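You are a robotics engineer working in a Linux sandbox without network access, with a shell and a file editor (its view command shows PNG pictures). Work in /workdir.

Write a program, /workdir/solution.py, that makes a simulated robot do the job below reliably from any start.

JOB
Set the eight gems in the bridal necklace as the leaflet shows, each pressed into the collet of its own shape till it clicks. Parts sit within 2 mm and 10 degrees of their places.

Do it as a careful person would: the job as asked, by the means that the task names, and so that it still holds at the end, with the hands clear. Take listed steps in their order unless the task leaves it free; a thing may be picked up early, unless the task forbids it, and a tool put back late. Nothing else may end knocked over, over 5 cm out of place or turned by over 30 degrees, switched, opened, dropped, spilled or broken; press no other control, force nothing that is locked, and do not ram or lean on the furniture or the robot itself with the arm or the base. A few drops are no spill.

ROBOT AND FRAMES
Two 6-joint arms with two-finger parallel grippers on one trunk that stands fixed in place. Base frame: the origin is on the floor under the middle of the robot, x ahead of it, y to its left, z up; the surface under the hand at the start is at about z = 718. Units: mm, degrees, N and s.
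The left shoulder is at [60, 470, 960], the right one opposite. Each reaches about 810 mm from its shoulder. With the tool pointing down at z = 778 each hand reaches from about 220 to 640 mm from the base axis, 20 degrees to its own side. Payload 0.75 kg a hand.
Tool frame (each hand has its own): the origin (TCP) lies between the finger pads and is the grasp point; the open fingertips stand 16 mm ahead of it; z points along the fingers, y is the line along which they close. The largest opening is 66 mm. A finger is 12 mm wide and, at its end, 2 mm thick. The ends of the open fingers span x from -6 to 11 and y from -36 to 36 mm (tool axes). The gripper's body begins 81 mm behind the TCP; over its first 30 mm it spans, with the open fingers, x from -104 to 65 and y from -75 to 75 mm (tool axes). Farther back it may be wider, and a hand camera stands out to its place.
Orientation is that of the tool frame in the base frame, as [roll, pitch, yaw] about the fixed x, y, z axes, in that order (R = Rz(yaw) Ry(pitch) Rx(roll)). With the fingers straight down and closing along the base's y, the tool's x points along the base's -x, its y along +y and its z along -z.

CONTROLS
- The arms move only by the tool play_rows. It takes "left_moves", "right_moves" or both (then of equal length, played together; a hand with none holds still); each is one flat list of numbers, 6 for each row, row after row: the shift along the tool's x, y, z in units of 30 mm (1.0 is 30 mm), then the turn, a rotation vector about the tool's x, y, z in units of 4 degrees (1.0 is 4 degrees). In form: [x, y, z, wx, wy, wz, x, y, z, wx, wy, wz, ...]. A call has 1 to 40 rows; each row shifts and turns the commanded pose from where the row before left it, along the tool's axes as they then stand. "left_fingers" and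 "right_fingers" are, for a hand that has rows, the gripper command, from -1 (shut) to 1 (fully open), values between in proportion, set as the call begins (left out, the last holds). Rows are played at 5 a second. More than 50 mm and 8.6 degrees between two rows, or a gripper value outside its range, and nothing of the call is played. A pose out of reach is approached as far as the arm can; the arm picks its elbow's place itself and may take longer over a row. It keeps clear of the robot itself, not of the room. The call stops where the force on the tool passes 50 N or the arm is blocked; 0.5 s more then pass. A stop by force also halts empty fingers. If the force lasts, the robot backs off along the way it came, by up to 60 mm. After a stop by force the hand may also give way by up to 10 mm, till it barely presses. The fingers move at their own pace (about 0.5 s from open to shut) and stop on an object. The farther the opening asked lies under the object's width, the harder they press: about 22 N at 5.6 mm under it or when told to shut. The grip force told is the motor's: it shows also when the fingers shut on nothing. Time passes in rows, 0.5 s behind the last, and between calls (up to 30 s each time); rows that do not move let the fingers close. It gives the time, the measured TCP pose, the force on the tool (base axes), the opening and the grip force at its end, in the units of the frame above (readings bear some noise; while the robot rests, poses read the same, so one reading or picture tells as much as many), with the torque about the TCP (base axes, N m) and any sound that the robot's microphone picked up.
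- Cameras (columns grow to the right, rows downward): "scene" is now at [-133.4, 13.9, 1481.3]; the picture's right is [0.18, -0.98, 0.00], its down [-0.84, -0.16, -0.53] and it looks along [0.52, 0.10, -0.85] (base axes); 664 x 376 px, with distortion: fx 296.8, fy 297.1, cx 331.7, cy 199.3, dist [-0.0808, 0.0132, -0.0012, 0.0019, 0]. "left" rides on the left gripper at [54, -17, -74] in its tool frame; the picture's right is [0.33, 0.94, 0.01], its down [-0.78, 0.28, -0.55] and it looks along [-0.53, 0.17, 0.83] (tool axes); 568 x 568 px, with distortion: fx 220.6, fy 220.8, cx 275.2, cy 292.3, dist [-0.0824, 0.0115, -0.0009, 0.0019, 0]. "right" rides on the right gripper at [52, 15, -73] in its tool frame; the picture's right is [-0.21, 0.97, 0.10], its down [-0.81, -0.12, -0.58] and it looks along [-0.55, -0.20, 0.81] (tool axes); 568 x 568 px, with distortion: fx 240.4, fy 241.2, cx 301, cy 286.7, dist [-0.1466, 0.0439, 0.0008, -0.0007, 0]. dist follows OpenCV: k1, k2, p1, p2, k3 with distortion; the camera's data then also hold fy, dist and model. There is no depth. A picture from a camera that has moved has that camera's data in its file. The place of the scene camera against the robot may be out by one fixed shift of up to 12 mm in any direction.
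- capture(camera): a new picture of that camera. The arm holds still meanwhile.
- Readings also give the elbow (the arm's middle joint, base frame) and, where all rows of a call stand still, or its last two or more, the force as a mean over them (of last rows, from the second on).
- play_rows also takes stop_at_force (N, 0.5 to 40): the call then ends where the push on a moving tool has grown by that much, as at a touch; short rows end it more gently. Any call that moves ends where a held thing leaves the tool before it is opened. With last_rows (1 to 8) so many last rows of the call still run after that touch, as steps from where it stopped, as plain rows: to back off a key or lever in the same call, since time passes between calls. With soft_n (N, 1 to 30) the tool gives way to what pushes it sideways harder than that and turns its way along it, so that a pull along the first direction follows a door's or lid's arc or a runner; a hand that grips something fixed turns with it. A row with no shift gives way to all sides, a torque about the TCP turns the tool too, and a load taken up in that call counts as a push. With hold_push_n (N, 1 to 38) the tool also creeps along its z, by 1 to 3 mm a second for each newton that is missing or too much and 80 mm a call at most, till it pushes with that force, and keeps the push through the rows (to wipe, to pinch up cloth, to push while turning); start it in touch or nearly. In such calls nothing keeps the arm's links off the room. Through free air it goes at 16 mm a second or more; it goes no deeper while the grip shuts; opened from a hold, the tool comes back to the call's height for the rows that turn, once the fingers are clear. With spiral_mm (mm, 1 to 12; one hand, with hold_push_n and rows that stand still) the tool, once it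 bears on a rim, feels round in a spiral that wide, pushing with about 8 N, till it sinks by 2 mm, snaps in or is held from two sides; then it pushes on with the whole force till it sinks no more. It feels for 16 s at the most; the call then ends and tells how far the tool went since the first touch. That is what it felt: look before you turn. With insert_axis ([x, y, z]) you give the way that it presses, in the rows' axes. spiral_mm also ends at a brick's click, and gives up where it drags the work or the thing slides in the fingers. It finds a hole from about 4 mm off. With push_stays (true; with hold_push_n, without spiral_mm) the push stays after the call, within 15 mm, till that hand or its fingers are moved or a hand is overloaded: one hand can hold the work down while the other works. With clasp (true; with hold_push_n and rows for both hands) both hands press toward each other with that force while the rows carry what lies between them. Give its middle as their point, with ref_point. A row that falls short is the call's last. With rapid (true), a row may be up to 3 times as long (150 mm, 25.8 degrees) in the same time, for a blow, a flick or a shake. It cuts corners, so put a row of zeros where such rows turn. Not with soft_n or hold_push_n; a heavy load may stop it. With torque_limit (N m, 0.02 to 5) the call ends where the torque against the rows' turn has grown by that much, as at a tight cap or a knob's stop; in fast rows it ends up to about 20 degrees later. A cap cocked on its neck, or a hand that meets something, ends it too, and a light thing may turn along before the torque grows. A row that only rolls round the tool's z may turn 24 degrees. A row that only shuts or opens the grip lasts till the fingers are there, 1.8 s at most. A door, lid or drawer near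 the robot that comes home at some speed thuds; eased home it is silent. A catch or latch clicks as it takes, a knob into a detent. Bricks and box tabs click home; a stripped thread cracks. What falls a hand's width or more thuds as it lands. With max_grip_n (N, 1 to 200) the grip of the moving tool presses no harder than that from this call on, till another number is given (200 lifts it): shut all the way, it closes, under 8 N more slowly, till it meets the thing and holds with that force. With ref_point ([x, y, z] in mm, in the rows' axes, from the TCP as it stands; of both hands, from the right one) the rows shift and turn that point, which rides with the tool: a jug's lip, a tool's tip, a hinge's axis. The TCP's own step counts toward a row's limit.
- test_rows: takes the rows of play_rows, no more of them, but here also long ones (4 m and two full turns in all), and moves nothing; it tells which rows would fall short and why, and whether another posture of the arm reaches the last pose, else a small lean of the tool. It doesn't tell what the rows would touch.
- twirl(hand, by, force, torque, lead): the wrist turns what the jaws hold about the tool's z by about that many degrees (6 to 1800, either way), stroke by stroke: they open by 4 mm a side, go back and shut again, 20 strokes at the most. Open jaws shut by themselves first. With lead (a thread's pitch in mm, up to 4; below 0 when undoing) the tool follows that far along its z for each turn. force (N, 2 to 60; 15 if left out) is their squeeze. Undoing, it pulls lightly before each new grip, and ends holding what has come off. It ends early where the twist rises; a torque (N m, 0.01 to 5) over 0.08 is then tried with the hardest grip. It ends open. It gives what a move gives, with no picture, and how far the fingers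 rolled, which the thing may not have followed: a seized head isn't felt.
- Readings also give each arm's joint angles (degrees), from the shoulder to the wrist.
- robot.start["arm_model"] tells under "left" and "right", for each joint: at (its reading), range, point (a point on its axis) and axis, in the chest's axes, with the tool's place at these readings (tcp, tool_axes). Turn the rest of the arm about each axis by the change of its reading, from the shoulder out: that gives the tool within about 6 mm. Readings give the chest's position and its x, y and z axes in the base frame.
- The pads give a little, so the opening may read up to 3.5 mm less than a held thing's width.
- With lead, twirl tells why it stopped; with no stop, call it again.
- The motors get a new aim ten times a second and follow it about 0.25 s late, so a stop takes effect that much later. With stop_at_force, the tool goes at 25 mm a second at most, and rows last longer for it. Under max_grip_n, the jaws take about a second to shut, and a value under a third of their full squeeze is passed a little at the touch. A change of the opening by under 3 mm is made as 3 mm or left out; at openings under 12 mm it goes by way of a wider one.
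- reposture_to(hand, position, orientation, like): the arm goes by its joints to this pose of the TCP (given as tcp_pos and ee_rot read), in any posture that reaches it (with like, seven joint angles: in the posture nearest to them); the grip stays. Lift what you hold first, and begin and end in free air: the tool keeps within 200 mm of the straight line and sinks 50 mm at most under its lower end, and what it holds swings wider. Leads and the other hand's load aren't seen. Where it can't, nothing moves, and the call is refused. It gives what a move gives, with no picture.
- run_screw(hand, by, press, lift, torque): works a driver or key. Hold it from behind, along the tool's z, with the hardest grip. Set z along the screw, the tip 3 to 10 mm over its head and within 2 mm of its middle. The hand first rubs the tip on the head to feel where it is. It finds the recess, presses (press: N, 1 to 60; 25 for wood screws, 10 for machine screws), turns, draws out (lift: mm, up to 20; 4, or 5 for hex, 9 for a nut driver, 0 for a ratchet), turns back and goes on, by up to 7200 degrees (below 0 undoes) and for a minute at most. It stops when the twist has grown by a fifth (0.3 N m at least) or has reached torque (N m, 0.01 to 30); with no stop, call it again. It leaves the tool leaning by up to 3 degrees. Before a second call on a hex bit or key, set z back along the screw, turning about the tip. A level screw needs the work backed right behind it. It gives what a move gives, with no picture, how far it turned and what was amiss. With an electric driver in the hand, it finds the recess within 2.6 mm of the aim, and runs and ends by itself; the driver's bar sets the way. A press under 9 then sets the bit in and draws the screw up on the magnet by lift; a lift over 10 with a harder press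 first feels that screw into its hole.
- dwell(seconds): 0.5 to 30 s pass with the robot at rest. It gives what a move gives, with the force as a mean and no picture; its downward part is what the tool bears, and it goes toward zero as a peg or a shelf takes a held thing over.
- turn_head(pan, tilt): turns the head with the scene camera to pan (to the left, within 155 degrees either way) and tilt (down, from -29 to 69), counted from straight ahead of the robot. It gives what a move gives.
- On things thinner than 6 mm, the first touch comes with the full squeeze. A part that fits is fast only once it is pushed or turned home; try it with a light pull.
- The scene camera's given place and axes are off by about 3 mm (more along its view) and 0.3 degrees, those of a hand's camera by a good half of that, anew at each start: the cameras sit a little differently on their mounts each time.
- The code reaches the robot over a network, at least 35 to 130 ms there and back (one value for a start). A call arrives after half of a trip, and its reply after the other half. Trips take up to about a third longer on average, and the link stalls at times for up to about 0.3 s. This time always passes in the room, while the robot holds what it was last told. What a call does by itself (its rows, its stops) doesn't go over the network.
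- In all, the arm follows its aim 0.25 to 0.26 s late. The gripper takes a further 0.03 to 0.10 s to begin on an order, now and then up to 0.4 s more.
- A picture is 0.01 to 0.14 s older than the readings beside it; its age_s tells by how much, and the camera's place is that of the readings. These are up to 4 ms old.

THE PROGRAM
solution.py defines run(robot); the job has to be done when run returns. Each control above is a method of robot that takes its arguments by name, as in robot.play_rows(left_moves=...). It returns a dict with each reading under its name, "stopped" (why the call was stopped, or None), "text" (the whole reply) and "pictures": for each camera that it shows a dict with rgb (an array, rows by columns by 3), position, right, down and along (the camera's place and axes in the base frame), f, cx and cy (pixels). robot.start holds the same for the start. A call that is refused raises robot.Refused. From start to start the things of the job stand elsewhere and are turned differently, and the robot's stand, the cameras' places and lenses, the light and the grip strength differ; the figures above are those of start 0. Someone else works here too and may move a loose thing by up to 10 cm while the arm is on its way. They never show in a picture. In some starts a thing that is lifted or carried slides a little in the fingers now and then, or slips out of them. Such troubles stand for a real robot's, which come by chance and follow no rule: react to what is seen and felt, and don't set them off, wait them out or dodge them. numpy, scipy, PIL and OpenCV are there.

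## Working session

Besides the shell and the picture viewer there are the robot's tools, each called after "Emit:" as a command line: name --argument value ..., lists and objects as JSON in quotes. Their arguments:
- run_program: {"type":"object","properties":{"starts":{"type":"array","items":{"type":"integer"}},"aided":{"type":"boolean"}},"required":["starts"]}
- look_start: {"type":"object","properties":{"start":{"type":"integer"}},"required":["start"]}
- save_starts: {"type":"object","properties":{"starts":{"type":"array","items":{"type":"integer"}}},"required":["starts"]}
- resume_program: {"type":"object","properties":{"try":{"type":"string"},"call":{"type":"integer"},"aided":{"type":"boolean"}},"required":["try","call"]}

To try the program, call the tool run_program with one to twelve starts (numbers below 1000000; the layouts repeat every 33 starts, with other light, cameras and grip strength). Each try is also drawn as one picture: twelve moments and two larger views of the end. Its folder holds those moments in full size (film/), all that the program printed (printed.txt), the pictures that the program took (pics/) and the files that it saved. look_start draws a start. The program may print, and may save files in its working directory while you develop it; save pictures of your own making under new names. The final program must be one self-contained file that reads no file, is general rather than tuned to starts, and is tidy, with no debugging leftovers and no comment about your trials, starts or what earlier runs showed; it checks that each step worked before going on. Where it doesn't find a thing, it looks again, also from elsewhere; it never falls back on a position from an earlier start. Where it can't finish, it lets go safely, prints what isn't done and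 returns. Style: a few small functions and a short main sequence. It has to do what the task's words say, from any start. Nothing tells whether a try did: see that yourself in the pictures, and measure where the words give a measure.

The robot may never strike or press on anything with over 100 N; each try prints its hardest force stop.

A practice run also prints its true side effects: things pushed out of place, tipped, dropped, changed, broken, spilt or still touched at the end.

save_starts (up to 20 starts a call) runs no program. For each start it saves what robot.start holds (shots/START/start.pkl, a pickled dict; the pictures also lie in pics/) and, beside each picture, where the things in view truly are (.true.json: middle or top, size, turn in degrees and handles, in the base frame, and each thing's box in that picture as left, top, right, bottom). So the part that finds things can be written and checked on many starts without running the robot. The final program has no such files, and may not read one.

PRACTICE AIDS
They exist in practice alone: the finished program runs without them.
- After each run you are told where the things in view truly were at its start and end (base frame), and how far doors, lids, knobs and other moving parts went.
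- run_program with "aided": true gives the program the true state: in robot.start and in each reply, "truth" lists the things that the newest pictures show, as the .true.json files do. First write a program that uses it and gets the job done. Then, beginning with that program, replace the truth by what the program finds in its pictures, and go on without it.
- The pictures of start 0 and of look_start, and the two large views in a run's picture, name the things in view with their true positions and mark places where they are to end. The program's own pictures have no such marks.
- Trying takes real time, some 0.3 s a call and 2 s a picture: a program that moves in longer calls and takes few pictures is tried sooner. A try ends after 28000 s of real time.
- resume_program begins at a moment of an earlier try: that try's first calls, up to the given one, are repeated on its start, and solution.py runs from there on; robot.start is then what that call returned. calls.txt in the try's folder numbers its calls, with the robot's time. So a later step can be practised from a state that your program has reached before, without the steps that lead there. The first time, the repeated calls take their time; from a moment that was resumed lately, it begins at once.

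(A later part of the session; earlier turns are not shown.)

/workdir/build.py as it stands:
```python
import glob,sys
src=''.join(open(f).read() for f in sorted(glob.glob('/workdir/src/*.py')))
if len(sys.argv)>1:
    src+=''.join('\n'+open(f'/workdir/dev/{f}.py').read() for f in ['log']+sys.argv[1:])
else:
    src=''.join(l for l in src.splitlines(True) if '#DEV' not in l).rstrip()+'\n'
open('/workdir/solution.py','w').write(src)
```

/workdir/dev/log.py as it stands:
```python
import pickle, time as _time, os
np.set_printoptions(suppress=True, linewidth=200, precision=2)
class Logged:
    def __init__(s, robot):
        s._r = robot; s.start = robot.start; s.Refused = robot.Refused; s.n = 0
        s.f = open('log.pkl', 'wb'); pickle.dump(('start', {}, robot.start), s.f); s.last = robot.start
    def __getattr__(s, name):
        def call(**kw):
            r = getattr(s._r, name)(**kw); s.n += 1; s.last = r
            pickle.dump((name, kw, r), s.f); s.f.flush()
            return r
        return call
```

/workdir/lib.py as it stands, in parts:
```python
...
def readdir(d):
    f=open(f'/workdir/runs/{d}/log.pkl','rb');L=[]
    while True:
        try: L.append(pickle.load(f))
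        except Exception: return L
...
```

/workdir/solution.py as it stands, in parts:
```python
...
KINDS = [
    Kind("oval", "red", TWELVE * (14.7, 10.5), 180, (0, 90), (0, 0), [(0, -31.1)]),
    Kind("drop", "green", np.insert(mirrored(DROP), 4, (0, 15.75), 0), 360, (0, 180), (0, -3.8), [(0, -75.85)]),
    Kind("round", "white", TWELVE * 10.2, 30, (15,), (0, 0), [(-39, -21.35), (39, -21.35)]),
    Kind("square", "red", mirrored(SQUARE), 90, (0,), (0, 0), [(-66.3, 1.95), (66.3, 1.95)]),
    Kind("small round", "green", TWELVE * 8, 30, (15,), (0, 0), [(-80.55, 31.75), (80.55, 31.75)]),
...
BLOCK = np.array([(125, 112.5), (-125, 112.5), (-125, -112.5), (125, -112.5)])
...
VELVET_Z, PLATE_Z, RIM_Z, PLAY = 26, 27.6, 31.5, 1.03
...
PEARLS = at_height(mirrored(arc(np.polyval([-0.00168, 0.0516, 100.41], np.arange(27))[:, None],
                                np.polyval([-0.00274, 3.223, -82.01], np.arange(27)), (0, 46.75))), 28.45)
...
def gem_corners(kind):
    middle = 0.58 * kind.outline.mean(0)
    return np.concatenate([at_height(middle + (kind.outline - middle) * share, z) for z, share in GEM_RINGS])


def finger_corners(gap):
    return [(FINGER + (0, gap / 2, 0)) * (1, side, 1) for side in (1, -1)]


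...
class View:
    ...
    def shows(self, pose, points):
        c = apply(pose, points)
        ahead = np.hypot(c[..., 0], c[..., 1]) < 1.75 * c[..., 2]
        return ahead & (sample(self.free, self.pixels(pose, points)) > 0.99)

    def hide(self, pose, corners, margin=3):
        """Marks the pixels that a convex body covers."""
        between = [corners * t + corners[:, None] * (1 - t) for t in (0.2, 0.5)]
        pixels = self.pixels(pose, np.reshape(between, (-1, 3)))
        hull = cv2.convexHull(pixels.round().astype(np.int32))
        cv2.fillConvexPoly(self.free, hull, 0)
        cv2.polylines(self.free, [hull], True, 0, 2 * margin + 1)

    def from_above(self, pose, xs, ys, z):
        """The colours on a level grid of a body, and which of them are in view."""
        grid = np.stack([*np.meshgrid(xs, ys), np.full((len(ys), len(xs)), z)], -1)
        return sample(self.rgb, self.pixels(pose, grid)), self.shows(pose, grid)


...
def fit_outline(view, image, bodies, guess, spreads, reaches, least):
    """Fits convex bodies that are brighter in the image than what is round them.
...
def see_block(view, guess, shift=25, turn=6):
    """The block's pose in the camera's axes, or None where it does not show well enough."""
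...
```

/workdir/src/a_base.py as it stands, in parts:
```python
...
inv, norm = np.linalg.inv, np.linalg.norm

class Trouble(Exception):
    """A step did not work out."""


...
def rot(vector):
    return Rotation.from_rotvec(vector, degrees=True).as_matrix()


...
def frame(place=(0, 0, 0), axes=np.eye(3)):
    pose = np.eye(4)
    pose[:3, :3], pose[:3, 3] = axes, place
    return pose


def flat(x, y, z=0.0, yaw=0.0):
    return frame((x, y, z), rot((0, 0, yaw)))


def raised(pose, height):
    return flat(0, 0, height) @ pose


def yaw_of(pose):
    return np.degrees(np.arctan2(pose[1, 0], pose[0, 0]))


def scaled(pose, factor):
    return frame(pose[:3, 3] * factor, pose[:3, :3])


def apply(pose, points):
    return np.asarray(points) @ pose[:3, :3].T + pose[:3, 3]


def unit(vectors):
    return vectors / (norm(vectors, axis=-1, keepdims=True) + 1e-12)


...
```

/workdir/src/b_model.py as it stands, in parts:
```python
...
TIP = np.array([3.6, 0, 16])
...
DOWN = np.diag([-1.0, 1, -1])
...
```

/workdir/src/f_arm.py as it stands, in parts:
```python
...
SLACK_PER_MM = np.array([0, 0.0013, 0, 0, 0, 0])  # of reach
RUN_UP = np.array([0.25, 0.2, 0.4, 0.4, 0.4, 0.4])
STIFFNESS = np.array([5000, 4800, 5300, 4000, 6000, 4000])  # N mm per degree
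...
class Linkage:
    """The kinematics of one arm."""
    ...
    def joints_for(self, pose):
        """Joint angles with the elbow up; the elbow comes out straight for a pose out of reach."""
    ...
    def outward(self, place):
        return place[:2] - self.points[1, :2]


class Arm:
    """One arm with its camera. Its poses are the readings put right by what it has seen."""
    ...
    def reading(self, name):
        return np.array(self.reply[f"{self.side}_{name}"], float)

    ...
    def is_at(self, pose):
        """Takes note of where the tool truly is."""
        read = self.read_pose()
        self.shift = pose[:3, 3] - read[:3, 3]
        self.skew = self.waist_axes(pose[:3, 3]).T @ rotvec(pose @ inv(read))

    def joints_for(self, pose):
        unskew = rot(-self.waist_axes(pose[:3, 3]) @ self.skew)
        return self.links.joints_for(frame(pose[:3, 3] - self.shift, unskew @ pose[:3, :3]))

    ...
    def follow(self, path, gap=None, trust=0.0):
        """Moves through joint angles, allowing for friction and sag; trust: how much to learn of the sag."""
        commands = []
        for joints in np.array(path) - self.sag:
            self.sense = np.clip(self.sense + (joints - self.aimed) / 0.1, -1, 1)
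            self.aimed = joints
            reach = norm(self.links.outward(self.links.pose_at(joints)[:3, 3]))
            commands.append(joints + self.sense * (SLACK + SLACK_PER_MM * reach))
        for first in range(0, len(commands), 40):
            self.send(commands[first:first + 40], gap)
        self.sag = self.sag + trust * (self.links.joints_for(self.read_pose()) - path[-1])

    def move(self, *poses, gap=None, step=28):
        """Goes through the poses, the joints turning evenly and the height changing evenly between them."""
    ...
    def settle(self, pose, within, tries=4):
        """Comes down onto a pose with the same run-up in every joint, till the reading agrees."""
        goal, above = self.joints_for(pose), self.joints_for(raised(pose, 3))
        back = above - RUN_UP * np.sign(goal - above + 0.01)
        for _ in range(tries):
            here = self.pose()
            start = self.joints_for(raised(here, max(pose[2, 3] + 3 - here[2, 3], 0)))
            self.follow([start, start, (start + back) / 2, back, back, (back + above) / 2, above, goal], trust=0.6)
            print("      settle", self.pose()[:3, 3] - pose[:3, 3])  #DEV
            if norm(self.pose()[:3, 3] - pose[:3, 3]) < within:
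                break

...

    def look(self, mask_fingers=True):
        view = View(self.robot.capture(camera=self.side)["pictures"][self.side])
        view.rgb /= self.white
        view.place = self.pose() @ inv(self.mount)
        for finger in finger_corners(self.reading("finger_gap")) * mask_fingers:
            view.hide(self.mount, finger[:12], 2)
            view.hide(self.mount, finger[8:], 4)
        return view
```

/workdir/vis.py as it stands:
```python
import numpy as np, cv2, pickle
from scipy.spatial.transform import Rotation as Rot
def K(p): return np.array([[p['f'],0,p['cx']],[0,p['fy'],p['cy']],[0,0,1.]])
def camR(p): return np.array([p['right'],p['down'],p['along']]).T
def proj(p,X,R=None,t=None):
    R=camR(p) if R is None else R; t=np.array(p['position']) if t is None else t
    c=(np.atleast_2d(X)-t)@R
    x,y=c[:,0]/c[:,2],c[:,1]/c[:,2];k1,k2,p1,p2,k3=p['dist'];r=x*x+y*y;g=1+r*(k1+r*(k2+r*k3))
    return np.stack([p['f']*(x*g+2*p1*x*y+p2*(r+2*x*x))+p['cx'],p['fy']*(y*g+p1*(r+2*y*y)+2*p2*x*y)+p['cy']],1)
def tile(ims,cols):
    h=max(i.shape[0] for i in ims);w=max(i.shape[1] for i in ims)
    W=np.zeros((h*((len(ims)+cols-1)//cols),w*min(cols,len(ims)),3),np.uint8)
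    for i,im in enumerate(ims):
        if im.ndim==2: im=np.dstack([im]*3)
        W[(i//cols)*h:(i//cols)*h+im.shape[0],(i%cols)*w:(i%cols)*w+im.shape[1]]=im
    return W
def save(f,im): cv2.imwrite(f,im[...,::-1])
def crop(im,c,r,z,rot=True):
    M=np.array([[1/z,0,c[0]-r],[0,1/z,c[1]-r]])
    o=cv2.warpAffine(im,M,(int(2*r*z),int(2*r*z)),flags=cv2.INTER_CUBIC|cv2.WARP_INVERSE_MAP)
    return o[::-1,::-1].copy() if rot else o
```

View /workdir/pics/m1.png

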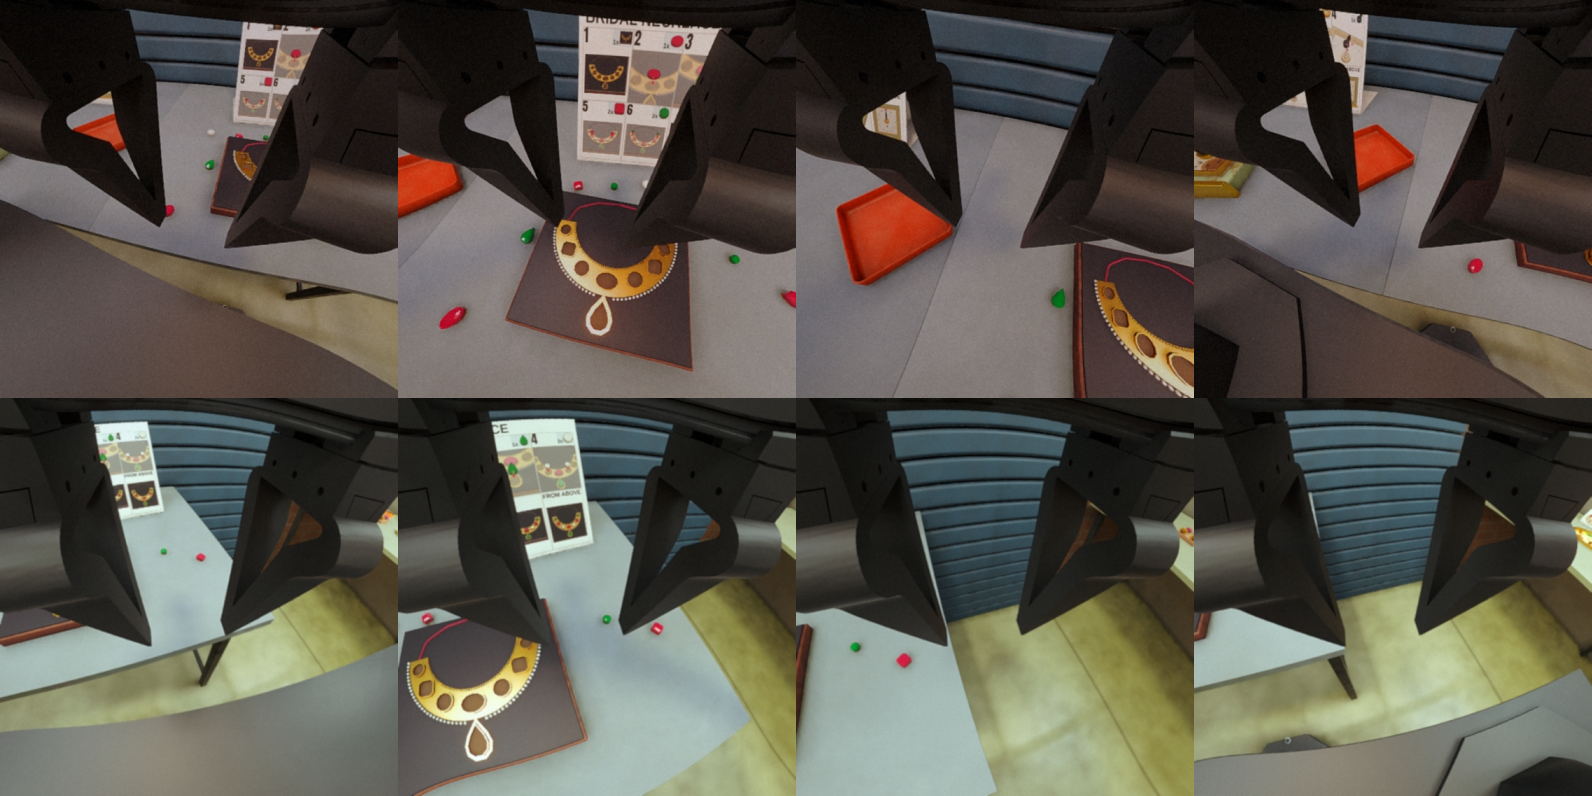

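```bash
cd /workdir && export OMP_NUM_THREADS=1 && cat > t21.py <<'E'
from lib import *
st=pickle.load(open(f'shots/0/start.pkl','rb'))
L=Linkage(st,'left')
print(L.points,L.first_pose[:3,3])
for z in (722,752,790):
  for lean in (0,20,35):
    out=[]
    for r in range(540,730,10):
        P=flat(60,470,0,-40)@flat(r,0,z)@frame(axes=rot((0,-lean,0))@DOWN)@frame(-TIP)
        q=L.joints_for(P)
        if 55<q[1]<76: out.append(f'{r}:{q[1]:.0f},{q[2]:.0f},{q[4]:.0f}')
    print(z,lean,' '.join(out))
t=time.time()
for i in range(1000): L.joints_for(P)
print(time.time()-t)
E
python t21.py
```

```text
[[  60.   469.9  911.9]
 [  60.   469.9  960. ]
 [ 139.7  369.9 1237.8]
 [ 264.4  213.5 1234. ]
 [ 326.7  135.3 1232.1]
 [ 325.5  136.4 1127.4]] [ 324.5  137.5 1032.4]
722 0 540:55,63,61 550:57,59,64 560:60,54,66 570:63,49,69 580:66,42,72 590:70,34,76
722 20 610:56,65,39 620:58,61,42 630:60,56,44 640:63,51,47 650:66,44,50 660:69,37,54 670:75,26,59
722 35 640:55,72,18 650:57,68,20 660:59,64,22 670:61,60,24 680:63,55,27 690:66,50,30 700:69,43,33 710:72,36,37
752 0 560:57,54,69 570:59,49,72 580:63,42,75 590:67,34,79 600:73,21,86
752 20 630:57,56,47 640:59,51,50 650:62,45,53 660:66,38,56 670:71,28,61
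752 35 660:55,65,25 670:57,61,27 680:60,56,29 690:62,51,32 700:65,45,35 710:69,38,39 720:74,27,44
790 0 570:56,48,76 580:59,41,79 590:64,33,84 600:72,16,92 610:75,11,94 620:75,11,94 630:75,11,94 640:75,11,94 650:75,11,94 660:75,11,94 670:75,11,94 680:75,11,94 690:75,11,94 700:75,11,94 710:75,11,94 720:75,11,94
790 20 640:56,51,54 650:59,44,57 660:63,37,60 670:68,26,66 680:76,11,73 690:76,11,73 700:76,11,73 710:76,11,73 720:76,11,73
790 35 680:55,56,33 690:58,51,36 700:61,45,39 710:65,38,42 720:70,28,47
0.10624003410339355
```

```bash
cd /workdir && export OMP_NUM_THREADS=1 && python - <<'E'
s=open('src/f_arm.py').read()
s=s.replace('''RUN_UP =''','''LOWEST, HIGHEST = np.array([-170, -100, 14, -100, 8, -174]), np.array([170, 69.8, 175, 100, 124, 174])
RUN_UP =''')
s=s.replace('''        commands = []
        for joints in np.array(path) - self.sag:''','''        if np.any(path[-1] - self.sag < LOWEST) or np.any(path[-1] - self.sag > HIGHEST):
            raise Trouble(f"a pose is out of the {self.side} arm's reach")
        commands = []
        for joints in np.array(path) - self.sag:''')
s=s.replace('''    def look(self, mask_fingers=True):''','''    def look(self):''').replace(''' * mask_fingers:''',''':''')
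s=s.replace('''        view.place = self.pose() @ inv(self.mount)
''','''        view.place = self.pose() @ inv(self.mount)
        view.n = self.robot.n  #DEV
''')
s=s.replace('''print("      settle", ''','''note("      settle", ''')
open('src/f_arm.py','w').write(s)
s=open('src/a_base.py').read()
s=s.replace('''

class Trouble''','''
def note(*a): pass  #DEV
def shot(*a): pass  #DEV


class Trouble''',1).replace('#DEV\n\n\n\nclass','#DEV\n\n\nclass')
open('src/a_base.py','w').write(s)
E
cat > src/g_bench.py <<'E'
# ---------------------------------------------------------------- the map of the bench

TABLE_Z = 718  # roughly; the block tells it exactly
WORK_AREA = flat(450, 0, TABLE_Z)


class Gem:
    def __init__(self, kind, pose):
        self.kind, self.pose = kind, pose


class Bench:
    """What is known of the work: the block's pose, the parts' size and where the gems are."""

    def __init__(self, robot):
        self.arms = [Arm(robot, "left"), Arm(robot, "right")]
        self.busy = list(self.arms)
        self.size, self.block = 1.0, WORK_AREA
        self.loose, self.filled = [], []

    def in_view(self, view, pose):
        return scaled(inv(view.place) @ pose, 1 / self.size)

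    def in_room(self, view, pose):
        return view.place @ scaled(pose, self.size)

    def on_block(self, x, y, z, yaw=0):
        return self.block @ scaled(flat(x, y, z, yaw), self.size)

    def block_place(self, points):
        return apply(inv(self.block), points) / self.size

    def set_gems(self):
        return [Gem(kind, self.on_block(*seat, PLATE_Z)) for kind in KINDS for seat in kind.seats
                if seat in self.filled]

    def make_way(self, arm=None):
        """Parks every arm but this one."""
        for other in self.busy:
            if other is not arm:
                here = other.pose()
                rest = frame((230, 370 if other.side == "left" else -370, TABLE_Z + 230), DOWN)
                other.move(raised(here, max(TABLE_Z + 90 - here[2, 3], 0)), rest)
        self.busy = [arm] if arm else []

    def look(self, arm, *hidden):
        """A picture. Where the block shows in it, that corrects the arm's pose, or the block's if it was moved."""
        view = arm.look()
        free = view.free.copy()
        for gem in [*hidden, *self.set_gems()]:
            view.hide(self.in_view(view, gem.pose), gem_corners(gem.kind), 4)
        guess, seen = self.in_view(view, self.block), None
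        if view.shows(guess, PEARLS).mean() > 0.15:
            seen = see_block(view, guess)
            seen = see_block(view, guess, 120, 30) if seen is None else seen
        view.free, view.has_block = free, seen is not None
        if view.has_block:
            moved = self.in_room(view, seen) @ inv(self.block)
            if norm(apply(moved, view.place[:3, 3]) - view.place[:3, 3]) > 25:
                found = moved @ self.block
                self.block = flat(*found[:2, 3], self.block[2, 3], yaw_of(found))
                note("   BLOCK MOVED", self.block[:3, 3])  #DEV
            view.place = self.block @ inv(scaled(seen, self.size))
            arm.is_at(view.place @ arm.mount)
        note("    look", view.n, arm.side, f"pearls {view.shows(guess, PEARLS).mean():.2f} ag {getattr(view, 'agreeing', 0):.2f}", arm.shift, arm.skew)  #DEV
        return view


def overlook(bench, arm, x, y, distance):
    """Points the hand at a place on the table, leaning as far as the reach demands."""
    bench.make_way(arm)
    across = np.cross([*unit(arm.links.outward(np.array([x, y]))), 0], (0, 0, 1))
    for lean in range(0, 45, 4):
        pose = frame((x, y, TABLE_Z), rot(across * lean) @ DOWN) @ frame((0, 0, -distance))
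        if arm.joints_for(pose)[2] > 45 and pose[0, 3] < 530:
            break
    arm.move(pose, gap=40)


def calibrate_camera(arm, views):
    """Finds the camera's colour cast from the table and its true mounting from the fingertips."""
    steps = np.arange(-200, 200, 8)
    table = [view.from_above(inv(view.place) @ WORK_AREA, steps * 0.7, steps * 1.2, 0) for view in views]
    table = np.concatenate([colours[valid] for colours, valid in table]) + 1
    arm.white = np.median((table / table[:, 1:2])[table[:, 2] >= np.percentile(table[:, 2], 70)], 0)
    darkness = -np.max([view.rgb[..., 1] for view in views], 0)
    tips = [finger[:8] for finger in finger_corners(arm.reading("finger_gap"))]
    views[0].free[:] = 1
    old = arm.mount  #DEV
    arm.mount, _ = fit_outline(views[0], darkness, tips, arm.mount, (5, 5, 5, 0.3, 0.3, 0.3), (12, 8, 5, 3, 2.5), 4)
    note("mount", arm.side, (inv(old) @ arm.mount)[:3, 3], round(_, 2), arm.white)  #DEV


def block_sightings(bench, views):
    """The views that agree on where the block is, each with the block's pose in it."""
    for first in views:
        seen = see_block(first, bench.in_view(first, WORK_AREA), 210, 180)
        if seen is not None:
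            block = bench.in_room(first, seen)
            found = [(view, see_block(view, bench.in_view(view, block), 70, 18)) for view in views]
            found = [(view, pose) for view, pose in found if pose is not None]
            if len(found) > len(views) / 2:
                return found
    return []


def find_block(bench):
    """Places the block so that the camera places it implies match the arms' readings."""
    views = {arm: [] for arm in bench.arms}
    for places in ([(400, 130), (530, 30)], [(330, 0), (560, 200)]):
        for arm, sign in zip(bench.arms, (1, -1)):
            for x, y in places:
                overlook(bench, arm, x, sign * y, 270)
                views[arm].append(arm.look())
        found = block_sightings(bench, sum(views.values(), []))
        if found:
            break
    else:
        raise Trouble("the necklace is not to be seen")

    def misfit(x):
        return np.ravel([apply(flat(*x[:4]), x[4] * inv(seen)[:3, 3]) - view.place[:3, 3] for view, seen in found])

    rough = bench.in_room(*found[0])
    *place, bench.size = least_squares(misfit, [*rough[:3, 3], yaw_of(rough), 1]).x
    bench.block = flat(*place)
    note("block", np.array(place), bench.size, len(found), misfit([*place, bench.size]))  #DEV
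    for arm in bench.arms:
        calibrate_camera(arm, views[arm])


E
cat >> dev/log.py <<'E'

_notes = open('o.txt', 'w') if 'NOLOG' not in globals() else None
def note(*a):
    print(*a, file=_notes, flush=True)
E
cat > dev/exp4.py <<'E'
def run(robot):
    robot = Logged(robot)
    b = Bench(robot)
    t=_time.process_time()
    find_block(b)
    note('t',_time.process_time()-t)
    for arm, sign in zip(b.arms[::-1], (-1, 1)):
        for dx in (-170, -60, 50, 160):
            overlook(b, arm, b.block[0,3]+dx, b.block[1,3]+sign*160, 210); b.look(arm)
    note('t',_time.process_time()-t)
E
python build.py exp4; sed -n 15,24p solution.py
```

```text
inv, norm = np.linalg.inv, np.linalg.norm

def note(*a): pass  #DEV
def shot(*a): pass  #DEV


class Trouble(Exception):
    """A step did not work out."""
```

Emit:
run_program --starts '[107,109,113,116]' --aided true

```text
start 107: the program crashed; ended at 25 s after 16 calls; force stops 0; side effects: none; picture: runs/014_start107/film.png
truly, at the start (base frame, mm): oval gem middle [397.0, 42.0, 736.0], turned -57.0 degrees; drop gem middle [573.0, 128.0, 736.0], turned -125.0 degrees; round gem middle [480.0, -247.0, 736.0], turned -14.0 degrees; round gem middle [587.0, -301.0, 736.0], turned 23.0 degrees; square gem middle [414.0, -154.0, 736.0], turned 32.0 degrees; square gem middle [610.0, 194.0, 736.0], turned -3.0 degrees; small round gem middle [578.0, -226.0, 736.0], turned -157.0 degrees; small round gem middle [651.0, 158.0, 736.0], turned 133.0 degrees; necklace setting block middle [576.0, -41.0, 745.0], turned -82.0 degrees
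truly, at the end (base frame, mm): oval gem middle [397.0, 42.0, 736.0], turned -57.0 degrees; drop gem middle [573.0, 128.0, 736.0], turned -125.0 degrees; round gem middle [480.0, -247.0, 736.0], turned -14.0 degrees; round gem middle [587.0, -301.0, 736.0], turned 23.0 degrees; square gem middle [414.0, -154.0, 736.0], turned 32.0 degrees; square gem middle [610.0, 194.0, 736.0], turned -3.0 degrees; small round gem middle [578.0, -226.0, 736.0], turned -157.0 degrees; small round gem middle [651.0, 158.0, 736.0], turned 133.0 degrees; necklace setting block middle [576.0, -41.0, 745.0], turned -82.0 degrees; scrap tray middle [597.0, 411.0, 743.0], turned -81.0 degrees; leaflet middle [884.0, 3.0, 864.0], turned -76.0 degrees
Traceback (most recent call last):
  File "solution.py", line 796, in run
    overlook(b, arm, b.block[0,3]+dx, b.block[1,3]+sign*160, 210); b.look(arm)
    ~~~~~~~~^^^^^^^^^^^^^^^^^^^^^^^^^^^^^^^^^^^^^^^^^^^^^^^^^^^^^
  File "solution.py", line 715, in overlook
    arm.move(pose, gap=40)
    ~~~~~~~~^^^^^^^^^^^^^^
  File "solution.py", line 589, in move
    self.follow(path[1:], gap, trust=1)
    ~~~~~~~~~~~^^^^^^^^^^^^^^^^^^^^^^^^
  File "solution.py", line 566, in follow
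    raise Trouble(f"a pose is out of the {self.side} arm's reach")
<run_path>.Trouble: a pose is out of the right arm's reach

start 109: the program crashed; ended at 25 s after 16 calls; force stops 0; side effects: none; picture: runs/014_start109/film.png
truly, at the start (base frame, mm): oval gem middle [476.0, 176.0, 728.0], turned -148.0 degrees; drop gem middle [536.0, 184.0, 728.0], turned 180.0 degrees; round gem middle [376.0, -198.0, 728.0], turned -11.0 degrees; round gem middle [434.0, -335.0, 728.0], turned 81.0 degrees; square gem middle [331.0, 94.0, 728.0], turned 33.0 degrees; square gem middle [661.0, -95.0, 728.0], turned -178.0 degrees; small round gem middle [659.0, -211.0, 728.0], turned 54.0 degrees; small round gem middle [522.0, -249.0, 728.0], turned 17.0 degrees; necklace setting block middle [496.0, -46.0, 738.0], turned -78.0 degrees
truly, at the end (base frame, mm): oval gem middle [476.0, 176.0, 728.0], turned -148.0 degrees; drop gem middle [536.0, 184.0, 728.0], turned 180.0 degrees; round gem middle [376.0, -198.0, 728.0], turned -11.0 degrees; round gem middle [434.0, -335.0, 728.0], turned 81.0 degrees; square gem middle [331.0, 94.0, 728.0], turned 33.0 degrees; square gem middle [661.0, -95.0, 728.0], turned -178.0 degrees; small round gem middle [659.0, -211.0, 728.0], turned 54.0 degrees; small round gem middle [522.0, -249.0, 728.0], turned 17.0 degrees; necklace setting block middle [496.0, -46.0, 738.0], turned -78.0 degrees; scrap tray middle [425.0, 465.0, 734.0], turned -64.0 degrees; knurled dome nut middle [344.0, 678.0, 789.0], turned -78.0 degrees; minute hand middle [364.0, 683.0, 778.0], turned -78.0 degrees; hour hand middle [356.0, 681.0, 769.0], turned -78.0 degrees; knurled ring nut middle [344.0, 678.0, 760.0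], turned -78.0 degrees; stained dial middle [344.0, 678.0, 760.0], turned -78.0 degrees; onyx clock case middle [337.0, 677.0, 755.0], turned -78.0 degrees
Traceback (most recent call last):
  File "solution.py", line 796, in run
    overlook(b, arm, b.block[0,3]+dx, b.block[1,3]+sign*160, 210); b.look(arm)
    ~~~~~~~~^^^^^^^^^^^^^^^^^^^^^^^^^^^^^^^^^^^^^^^^^^^^^^^^^^^^^
  File "solution.py", line 715, in overlook
    arm.move(pose, gap=40)
    ~~~~~~~~^^^^^^^^^^^^^^
  File "solution.py", line 589, in move
    self.follow(path[1:], gap, trust=1)
    ~~~~~~~~~~~^^^^^^^^^^^^^^^^^^^^^^^^
  File "solution.py", line 566, in follow
    raise Trouble(f"a pose is out of the {self.side} arm's reach")
<run_path>.Trouble: a pose is out of the right arm's reach

start 113: the program ran to its end; ended at 38 s after 27 calls; force stops 0; side effects: none; picture: runs/014_start113/film.png
truly, at the start (base frame, mm): oval gem middle [450.0, 295.0, 719.0], turned -30.0 degrees; drop gem middle [595.0, 38.0, 719.0], turned -160.0 degrees; round gem middle [606.0, -163.0, 719.0], turned -76.0 degrees; round gem middle [608.0, -58.0, 719.0], turned -74.0 degrees; square gem middle [413.0, -220.0, 719.0], turned -158.0 degrees; square gem middle [376.0, 191.0, 719.0], turned 131.0 degrees; small round gem middle [570.0, -238.0, 719.0], turned 76.0 degrees; small round gem middle [475.0, 191.0, 719.0], turned 65.0 degrees; necklace setting block middle [451.0, -39.0, 729.0], turned -85.0 degrees; leaflet middle [770.0, -117.0, 844.0], turned -82.0 degrees
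truly, at the end (base frame, mm): oval gem middle [450.0, 295.0, 719.0], turned -30.0 degrees; drop gem middle [595.0, 38.0, 719.0], turned -160.0 degrees; round gem middle [606.0, -163.0, 719.0], turned -76.0 degrees; round gem middle [608.0, -58.0, 719.0], turned -74.0 degrees; square gem middle [413.0, -220.0, 719.0], turned -158.0 degrees; square gem middle [376.0, 191.0, 719.0], turned 131.0 degrees; small round gem middle [570.0, -238.0, 719.0], turned 76.0 degrees; small round gem middle [475.0, 191.0, 719.0], turned 65.0 degrees; necklace setting block middle [451.0, -39.0, 729.0], turned -85.0 degrees; scrap tray middle [436.0, 473.0, 725.0], turned -65.0 degrees; leaflet middle [770.0, -117.0, 844.0], turned -82.0 degrees

start 116: the program ran to its end; ended at 36 s after 27 calls; force stops 0; side effects: none; picture: runs/014_start116/film.png
truly, at the start (base frame, mm): oval gem middle [320.0, 179.0, 719.0], turned -119.0 degrees; drop gem middle [436.0, -329.0, 719.0], turned 4.0 degrees; round gem middle [306.0, 270.0, 719.0], turned 159.0 degrees; round gem middle [197.0, 163.0, 719.0], turned -126.0 degrees; square gem middle [399.0, -296.0, 719.0], turned -97.0 degrees; square gem middle [189.0, 292.0, 719.0], turned 152.0 degrees; small round gem middle [594.0, -132.0, 719.0], turned 119.0 degrees; small round gem middle [491.0, -211.0, 719.0], turned -152.0 degrees; necklace setting block middle [423.0, 25.0, 729.0], turned -57.0 degrees; leaflet middle [755.0, 131.0, 836.0], turned -56.0 degrees; scrap tray middle [243.0, 492.0, 728.0], turned -100.0 degrees
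truly, at the end (base frame, mm): drop gem middle [436.0, -329.0, 719.0], turned 4.0 degrees; square gem middle [399.0, -296.0, 719.0], turned -97.0 degrees; small round gem middle [594.0, -132.0, 719.0], turned 119.0 degrees; leaflet middle [755.0, 131.0, 836.0], turned -56.0 degrees; necklace setting block middle [423.0, 25.0, 729.0], turned -57.0 degrees; scrap tray middle [243.0, 492.0, 728.0], turned -100.0 degrees
```

```bash
cd /workdir && export OMP_NUM_THREADS=1 && head -4 runs/014_start10*/o.txt;  cat runs/014_start11*/o.txt; python - <<'E'
from lib import *
L=readdir('014_start113')
save('pics/m1.png',tile([cv2.resize(r['pictures'][k['camera']]['rgb'][::-1,::-1][200:],None,fx=.7,fy=.7,interpolation=cv2.INTER_AREA) for n,k,r in L if n=='capture'],4))
K=Linkage(L[0][2],'right')
for x,y in ((656,-206),(736,-200),(736,-30)):
  across = np.cross([*unit(K.outward(np.array([x, y]))), 0], (0, 0, 1))
  for lean in (12,20,28,36):
    P=frame((x, y, TABLE_Z), rot(across * lean) @ DOWN) @ frame((0, 0, -210));print(x,y,lean,P[:3,3].round(),K.joints_for(P).round())
E
```

```text
==> runs/014_start107/o.txt <==
block [572.57 -39.7  733.39 -80.88] 1.0089835187059197 4 [ 1.53  1.09 -1.86 -1.73 -0.76 -1.97  1.15 -0.78  2.53 -0.94  0.45  1.3 ]
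mount left [-0.81  0.43  1.08] 0.44 [1.07 1.   1.  ]
mount right [ 0.7   0.23 -2.55] 0.45 [1.05 1.   0.98]
t 4.476053929

==> runs/014_start109/o.txt <==
block [501.   -47.8  720.78 -78.52] 1.0765743729959527 4 [ 0.05  1.51  1.29 -0.51 -2.13  2.32 -0.33 -0.34 -1.98  0.8   0.96 -1.62]
mount left [-0.38 -1.77  0.94] 0.5 [0.92 1.   0.93]
mount right [ 1.56 -0.68 -2.46] 0.52 [1.01 1.   0.97]
t 2.983555045
block [446.97 -37.19 712.97 -85.12] 1.0382059268054227 4 [ 0.32  0.22 -5.5  -0.76 -0.41 -5.09  0.4   0.88  4.1   0.04 -0.69  6.49]
mount left [ 3.   -1.59 -2.83] 0.48 [0.97 1.   0.9 ]
mount right [ 0.08 -1.27  0.95] 0.45 [1.05 1.   0.98]
t 3.426078739
    look 12 right pearls 0.61 ag 0.84 [-3.78  1.17 -2.62] [ 5.   -0.4  -5.61]
    look 14 right pearls 0.89 ag 1.00 [-4.93  2.96 -1.91] [ 4.73 -0.19 -5.26]
    look 16 right pearls 0.43 ag 1.00 [-6.06  2.52 -1.45] [ 4.95 -0.34 -4.41]
    look 18 right pearls 0.07 ag 0.00 [-6.06  2.52 -1.45] [ 4.95 -0.34 -4.41]
    look 21 left pearls 0.15 ag 0.00 [0. 0. 0.] [0. 0. 0.]
    look 23 left pearls 0.89 ag 0.79 [-2.51  1.18 -1.75] [0.67 1.16 1.66]
    look 25 left pearls 0.78 ag 0.98 [-5.29  0.37 -1.61] [0.88 1.19 1.78]
    look 27 left pearls 0.02 ag 0.00 [-5.29  0.37 -1.61] [0.88 1.19 1.78]
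t 3.7598487969999996
block [423.89  25.28 711.28 -55.98] 0.9769326967800183 4 [ 0.45 -0.39  0.15 -0.01  0.88 -1.21  0.9  -0.55 -0.13 -1.34  0.06  1.2 ]
mount left [-0.31 -1.71 -0.37] 0.5 [0.99 1.   0.94]
mount right [-0.27 -2.44 -1.83] 0.48 [0.96 1.   0.95]
t 2.979258905
    look 12 right pearls 0.24 ag 1.00 [-5.3   2.15  0.44] [ 1.84 -1.61  0.25]
    look 14 right pearls 0.72 ag 0.97 [-0.37  2.35  0.37] [ 2.6  -1.26  0.74]
    look 16 right pearls 0.52 ag 1.00 [ 0.43  2.31 -0.47] [ 2.81 -1.5   1.24]
    look 18 right pearls 0.20 ag 1.00 [3.37 0.42 0.91] [ 2.26 -1.34  0.65]
    look 21 left pearls 0.52 ag 0.77 [-2.88  1.69 -2.17] [0.68 0.97 2.67]
    look 23 left pearls 1.00 ag 0.97 [-1.56  2.53  0.01] [0.21 1.12 2.55]
    look 25 left pearls 0.69 ag 1.00 [-0.91  3.27 -0.83] [0.13 1.03 2.61]
    look 27 left pearls 0.04 ag 0.00 [-0.91  3.27 -0.83] [0.13 1.03 2.61]
t 3.357775503
656 -206 12 [ 616. -224.  923.] [24. 49. 39.  0. 80. 24.]
656 -206 20 [ 590. -235.  915.] [24. 35. 69.  0. 57. 24.]
656 -206 28 [ 566. -246.  903.] [24. 26. 88.  0. 38. 24.]
656 -206 36 [ 543. -256.  888.] [ 24.  21. 103.   0.  20.  24.]
736 -200 12 [ 695. -216.  923.] [22. 65. 11.  0. 92. 22.]
736 -200 20 [ 669. -227.  915.] [22. 62. 18.  0. 80. 22.]
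736 -200 28 [ 644. -237.  903.] [22. 41. 61.  0. 49. 22.]
736 -200 36 [ 621. -246.  888.] [22. 34. 82.  0. 29. 22.]
736 -30 12 [699. -54. 923.] [33. 66. 11.  0. 90. 33.]
736 -30 20 [676. -69. 915.] [33. 67. 11.  0. 82. 33.]
736 -30 28 [653. -84. 903.] [33. 68. 11.  0. 73. 33.]
736 -30 36 [633. -97. 888.] [33. 51. 49.  0. 44. 33.]
```

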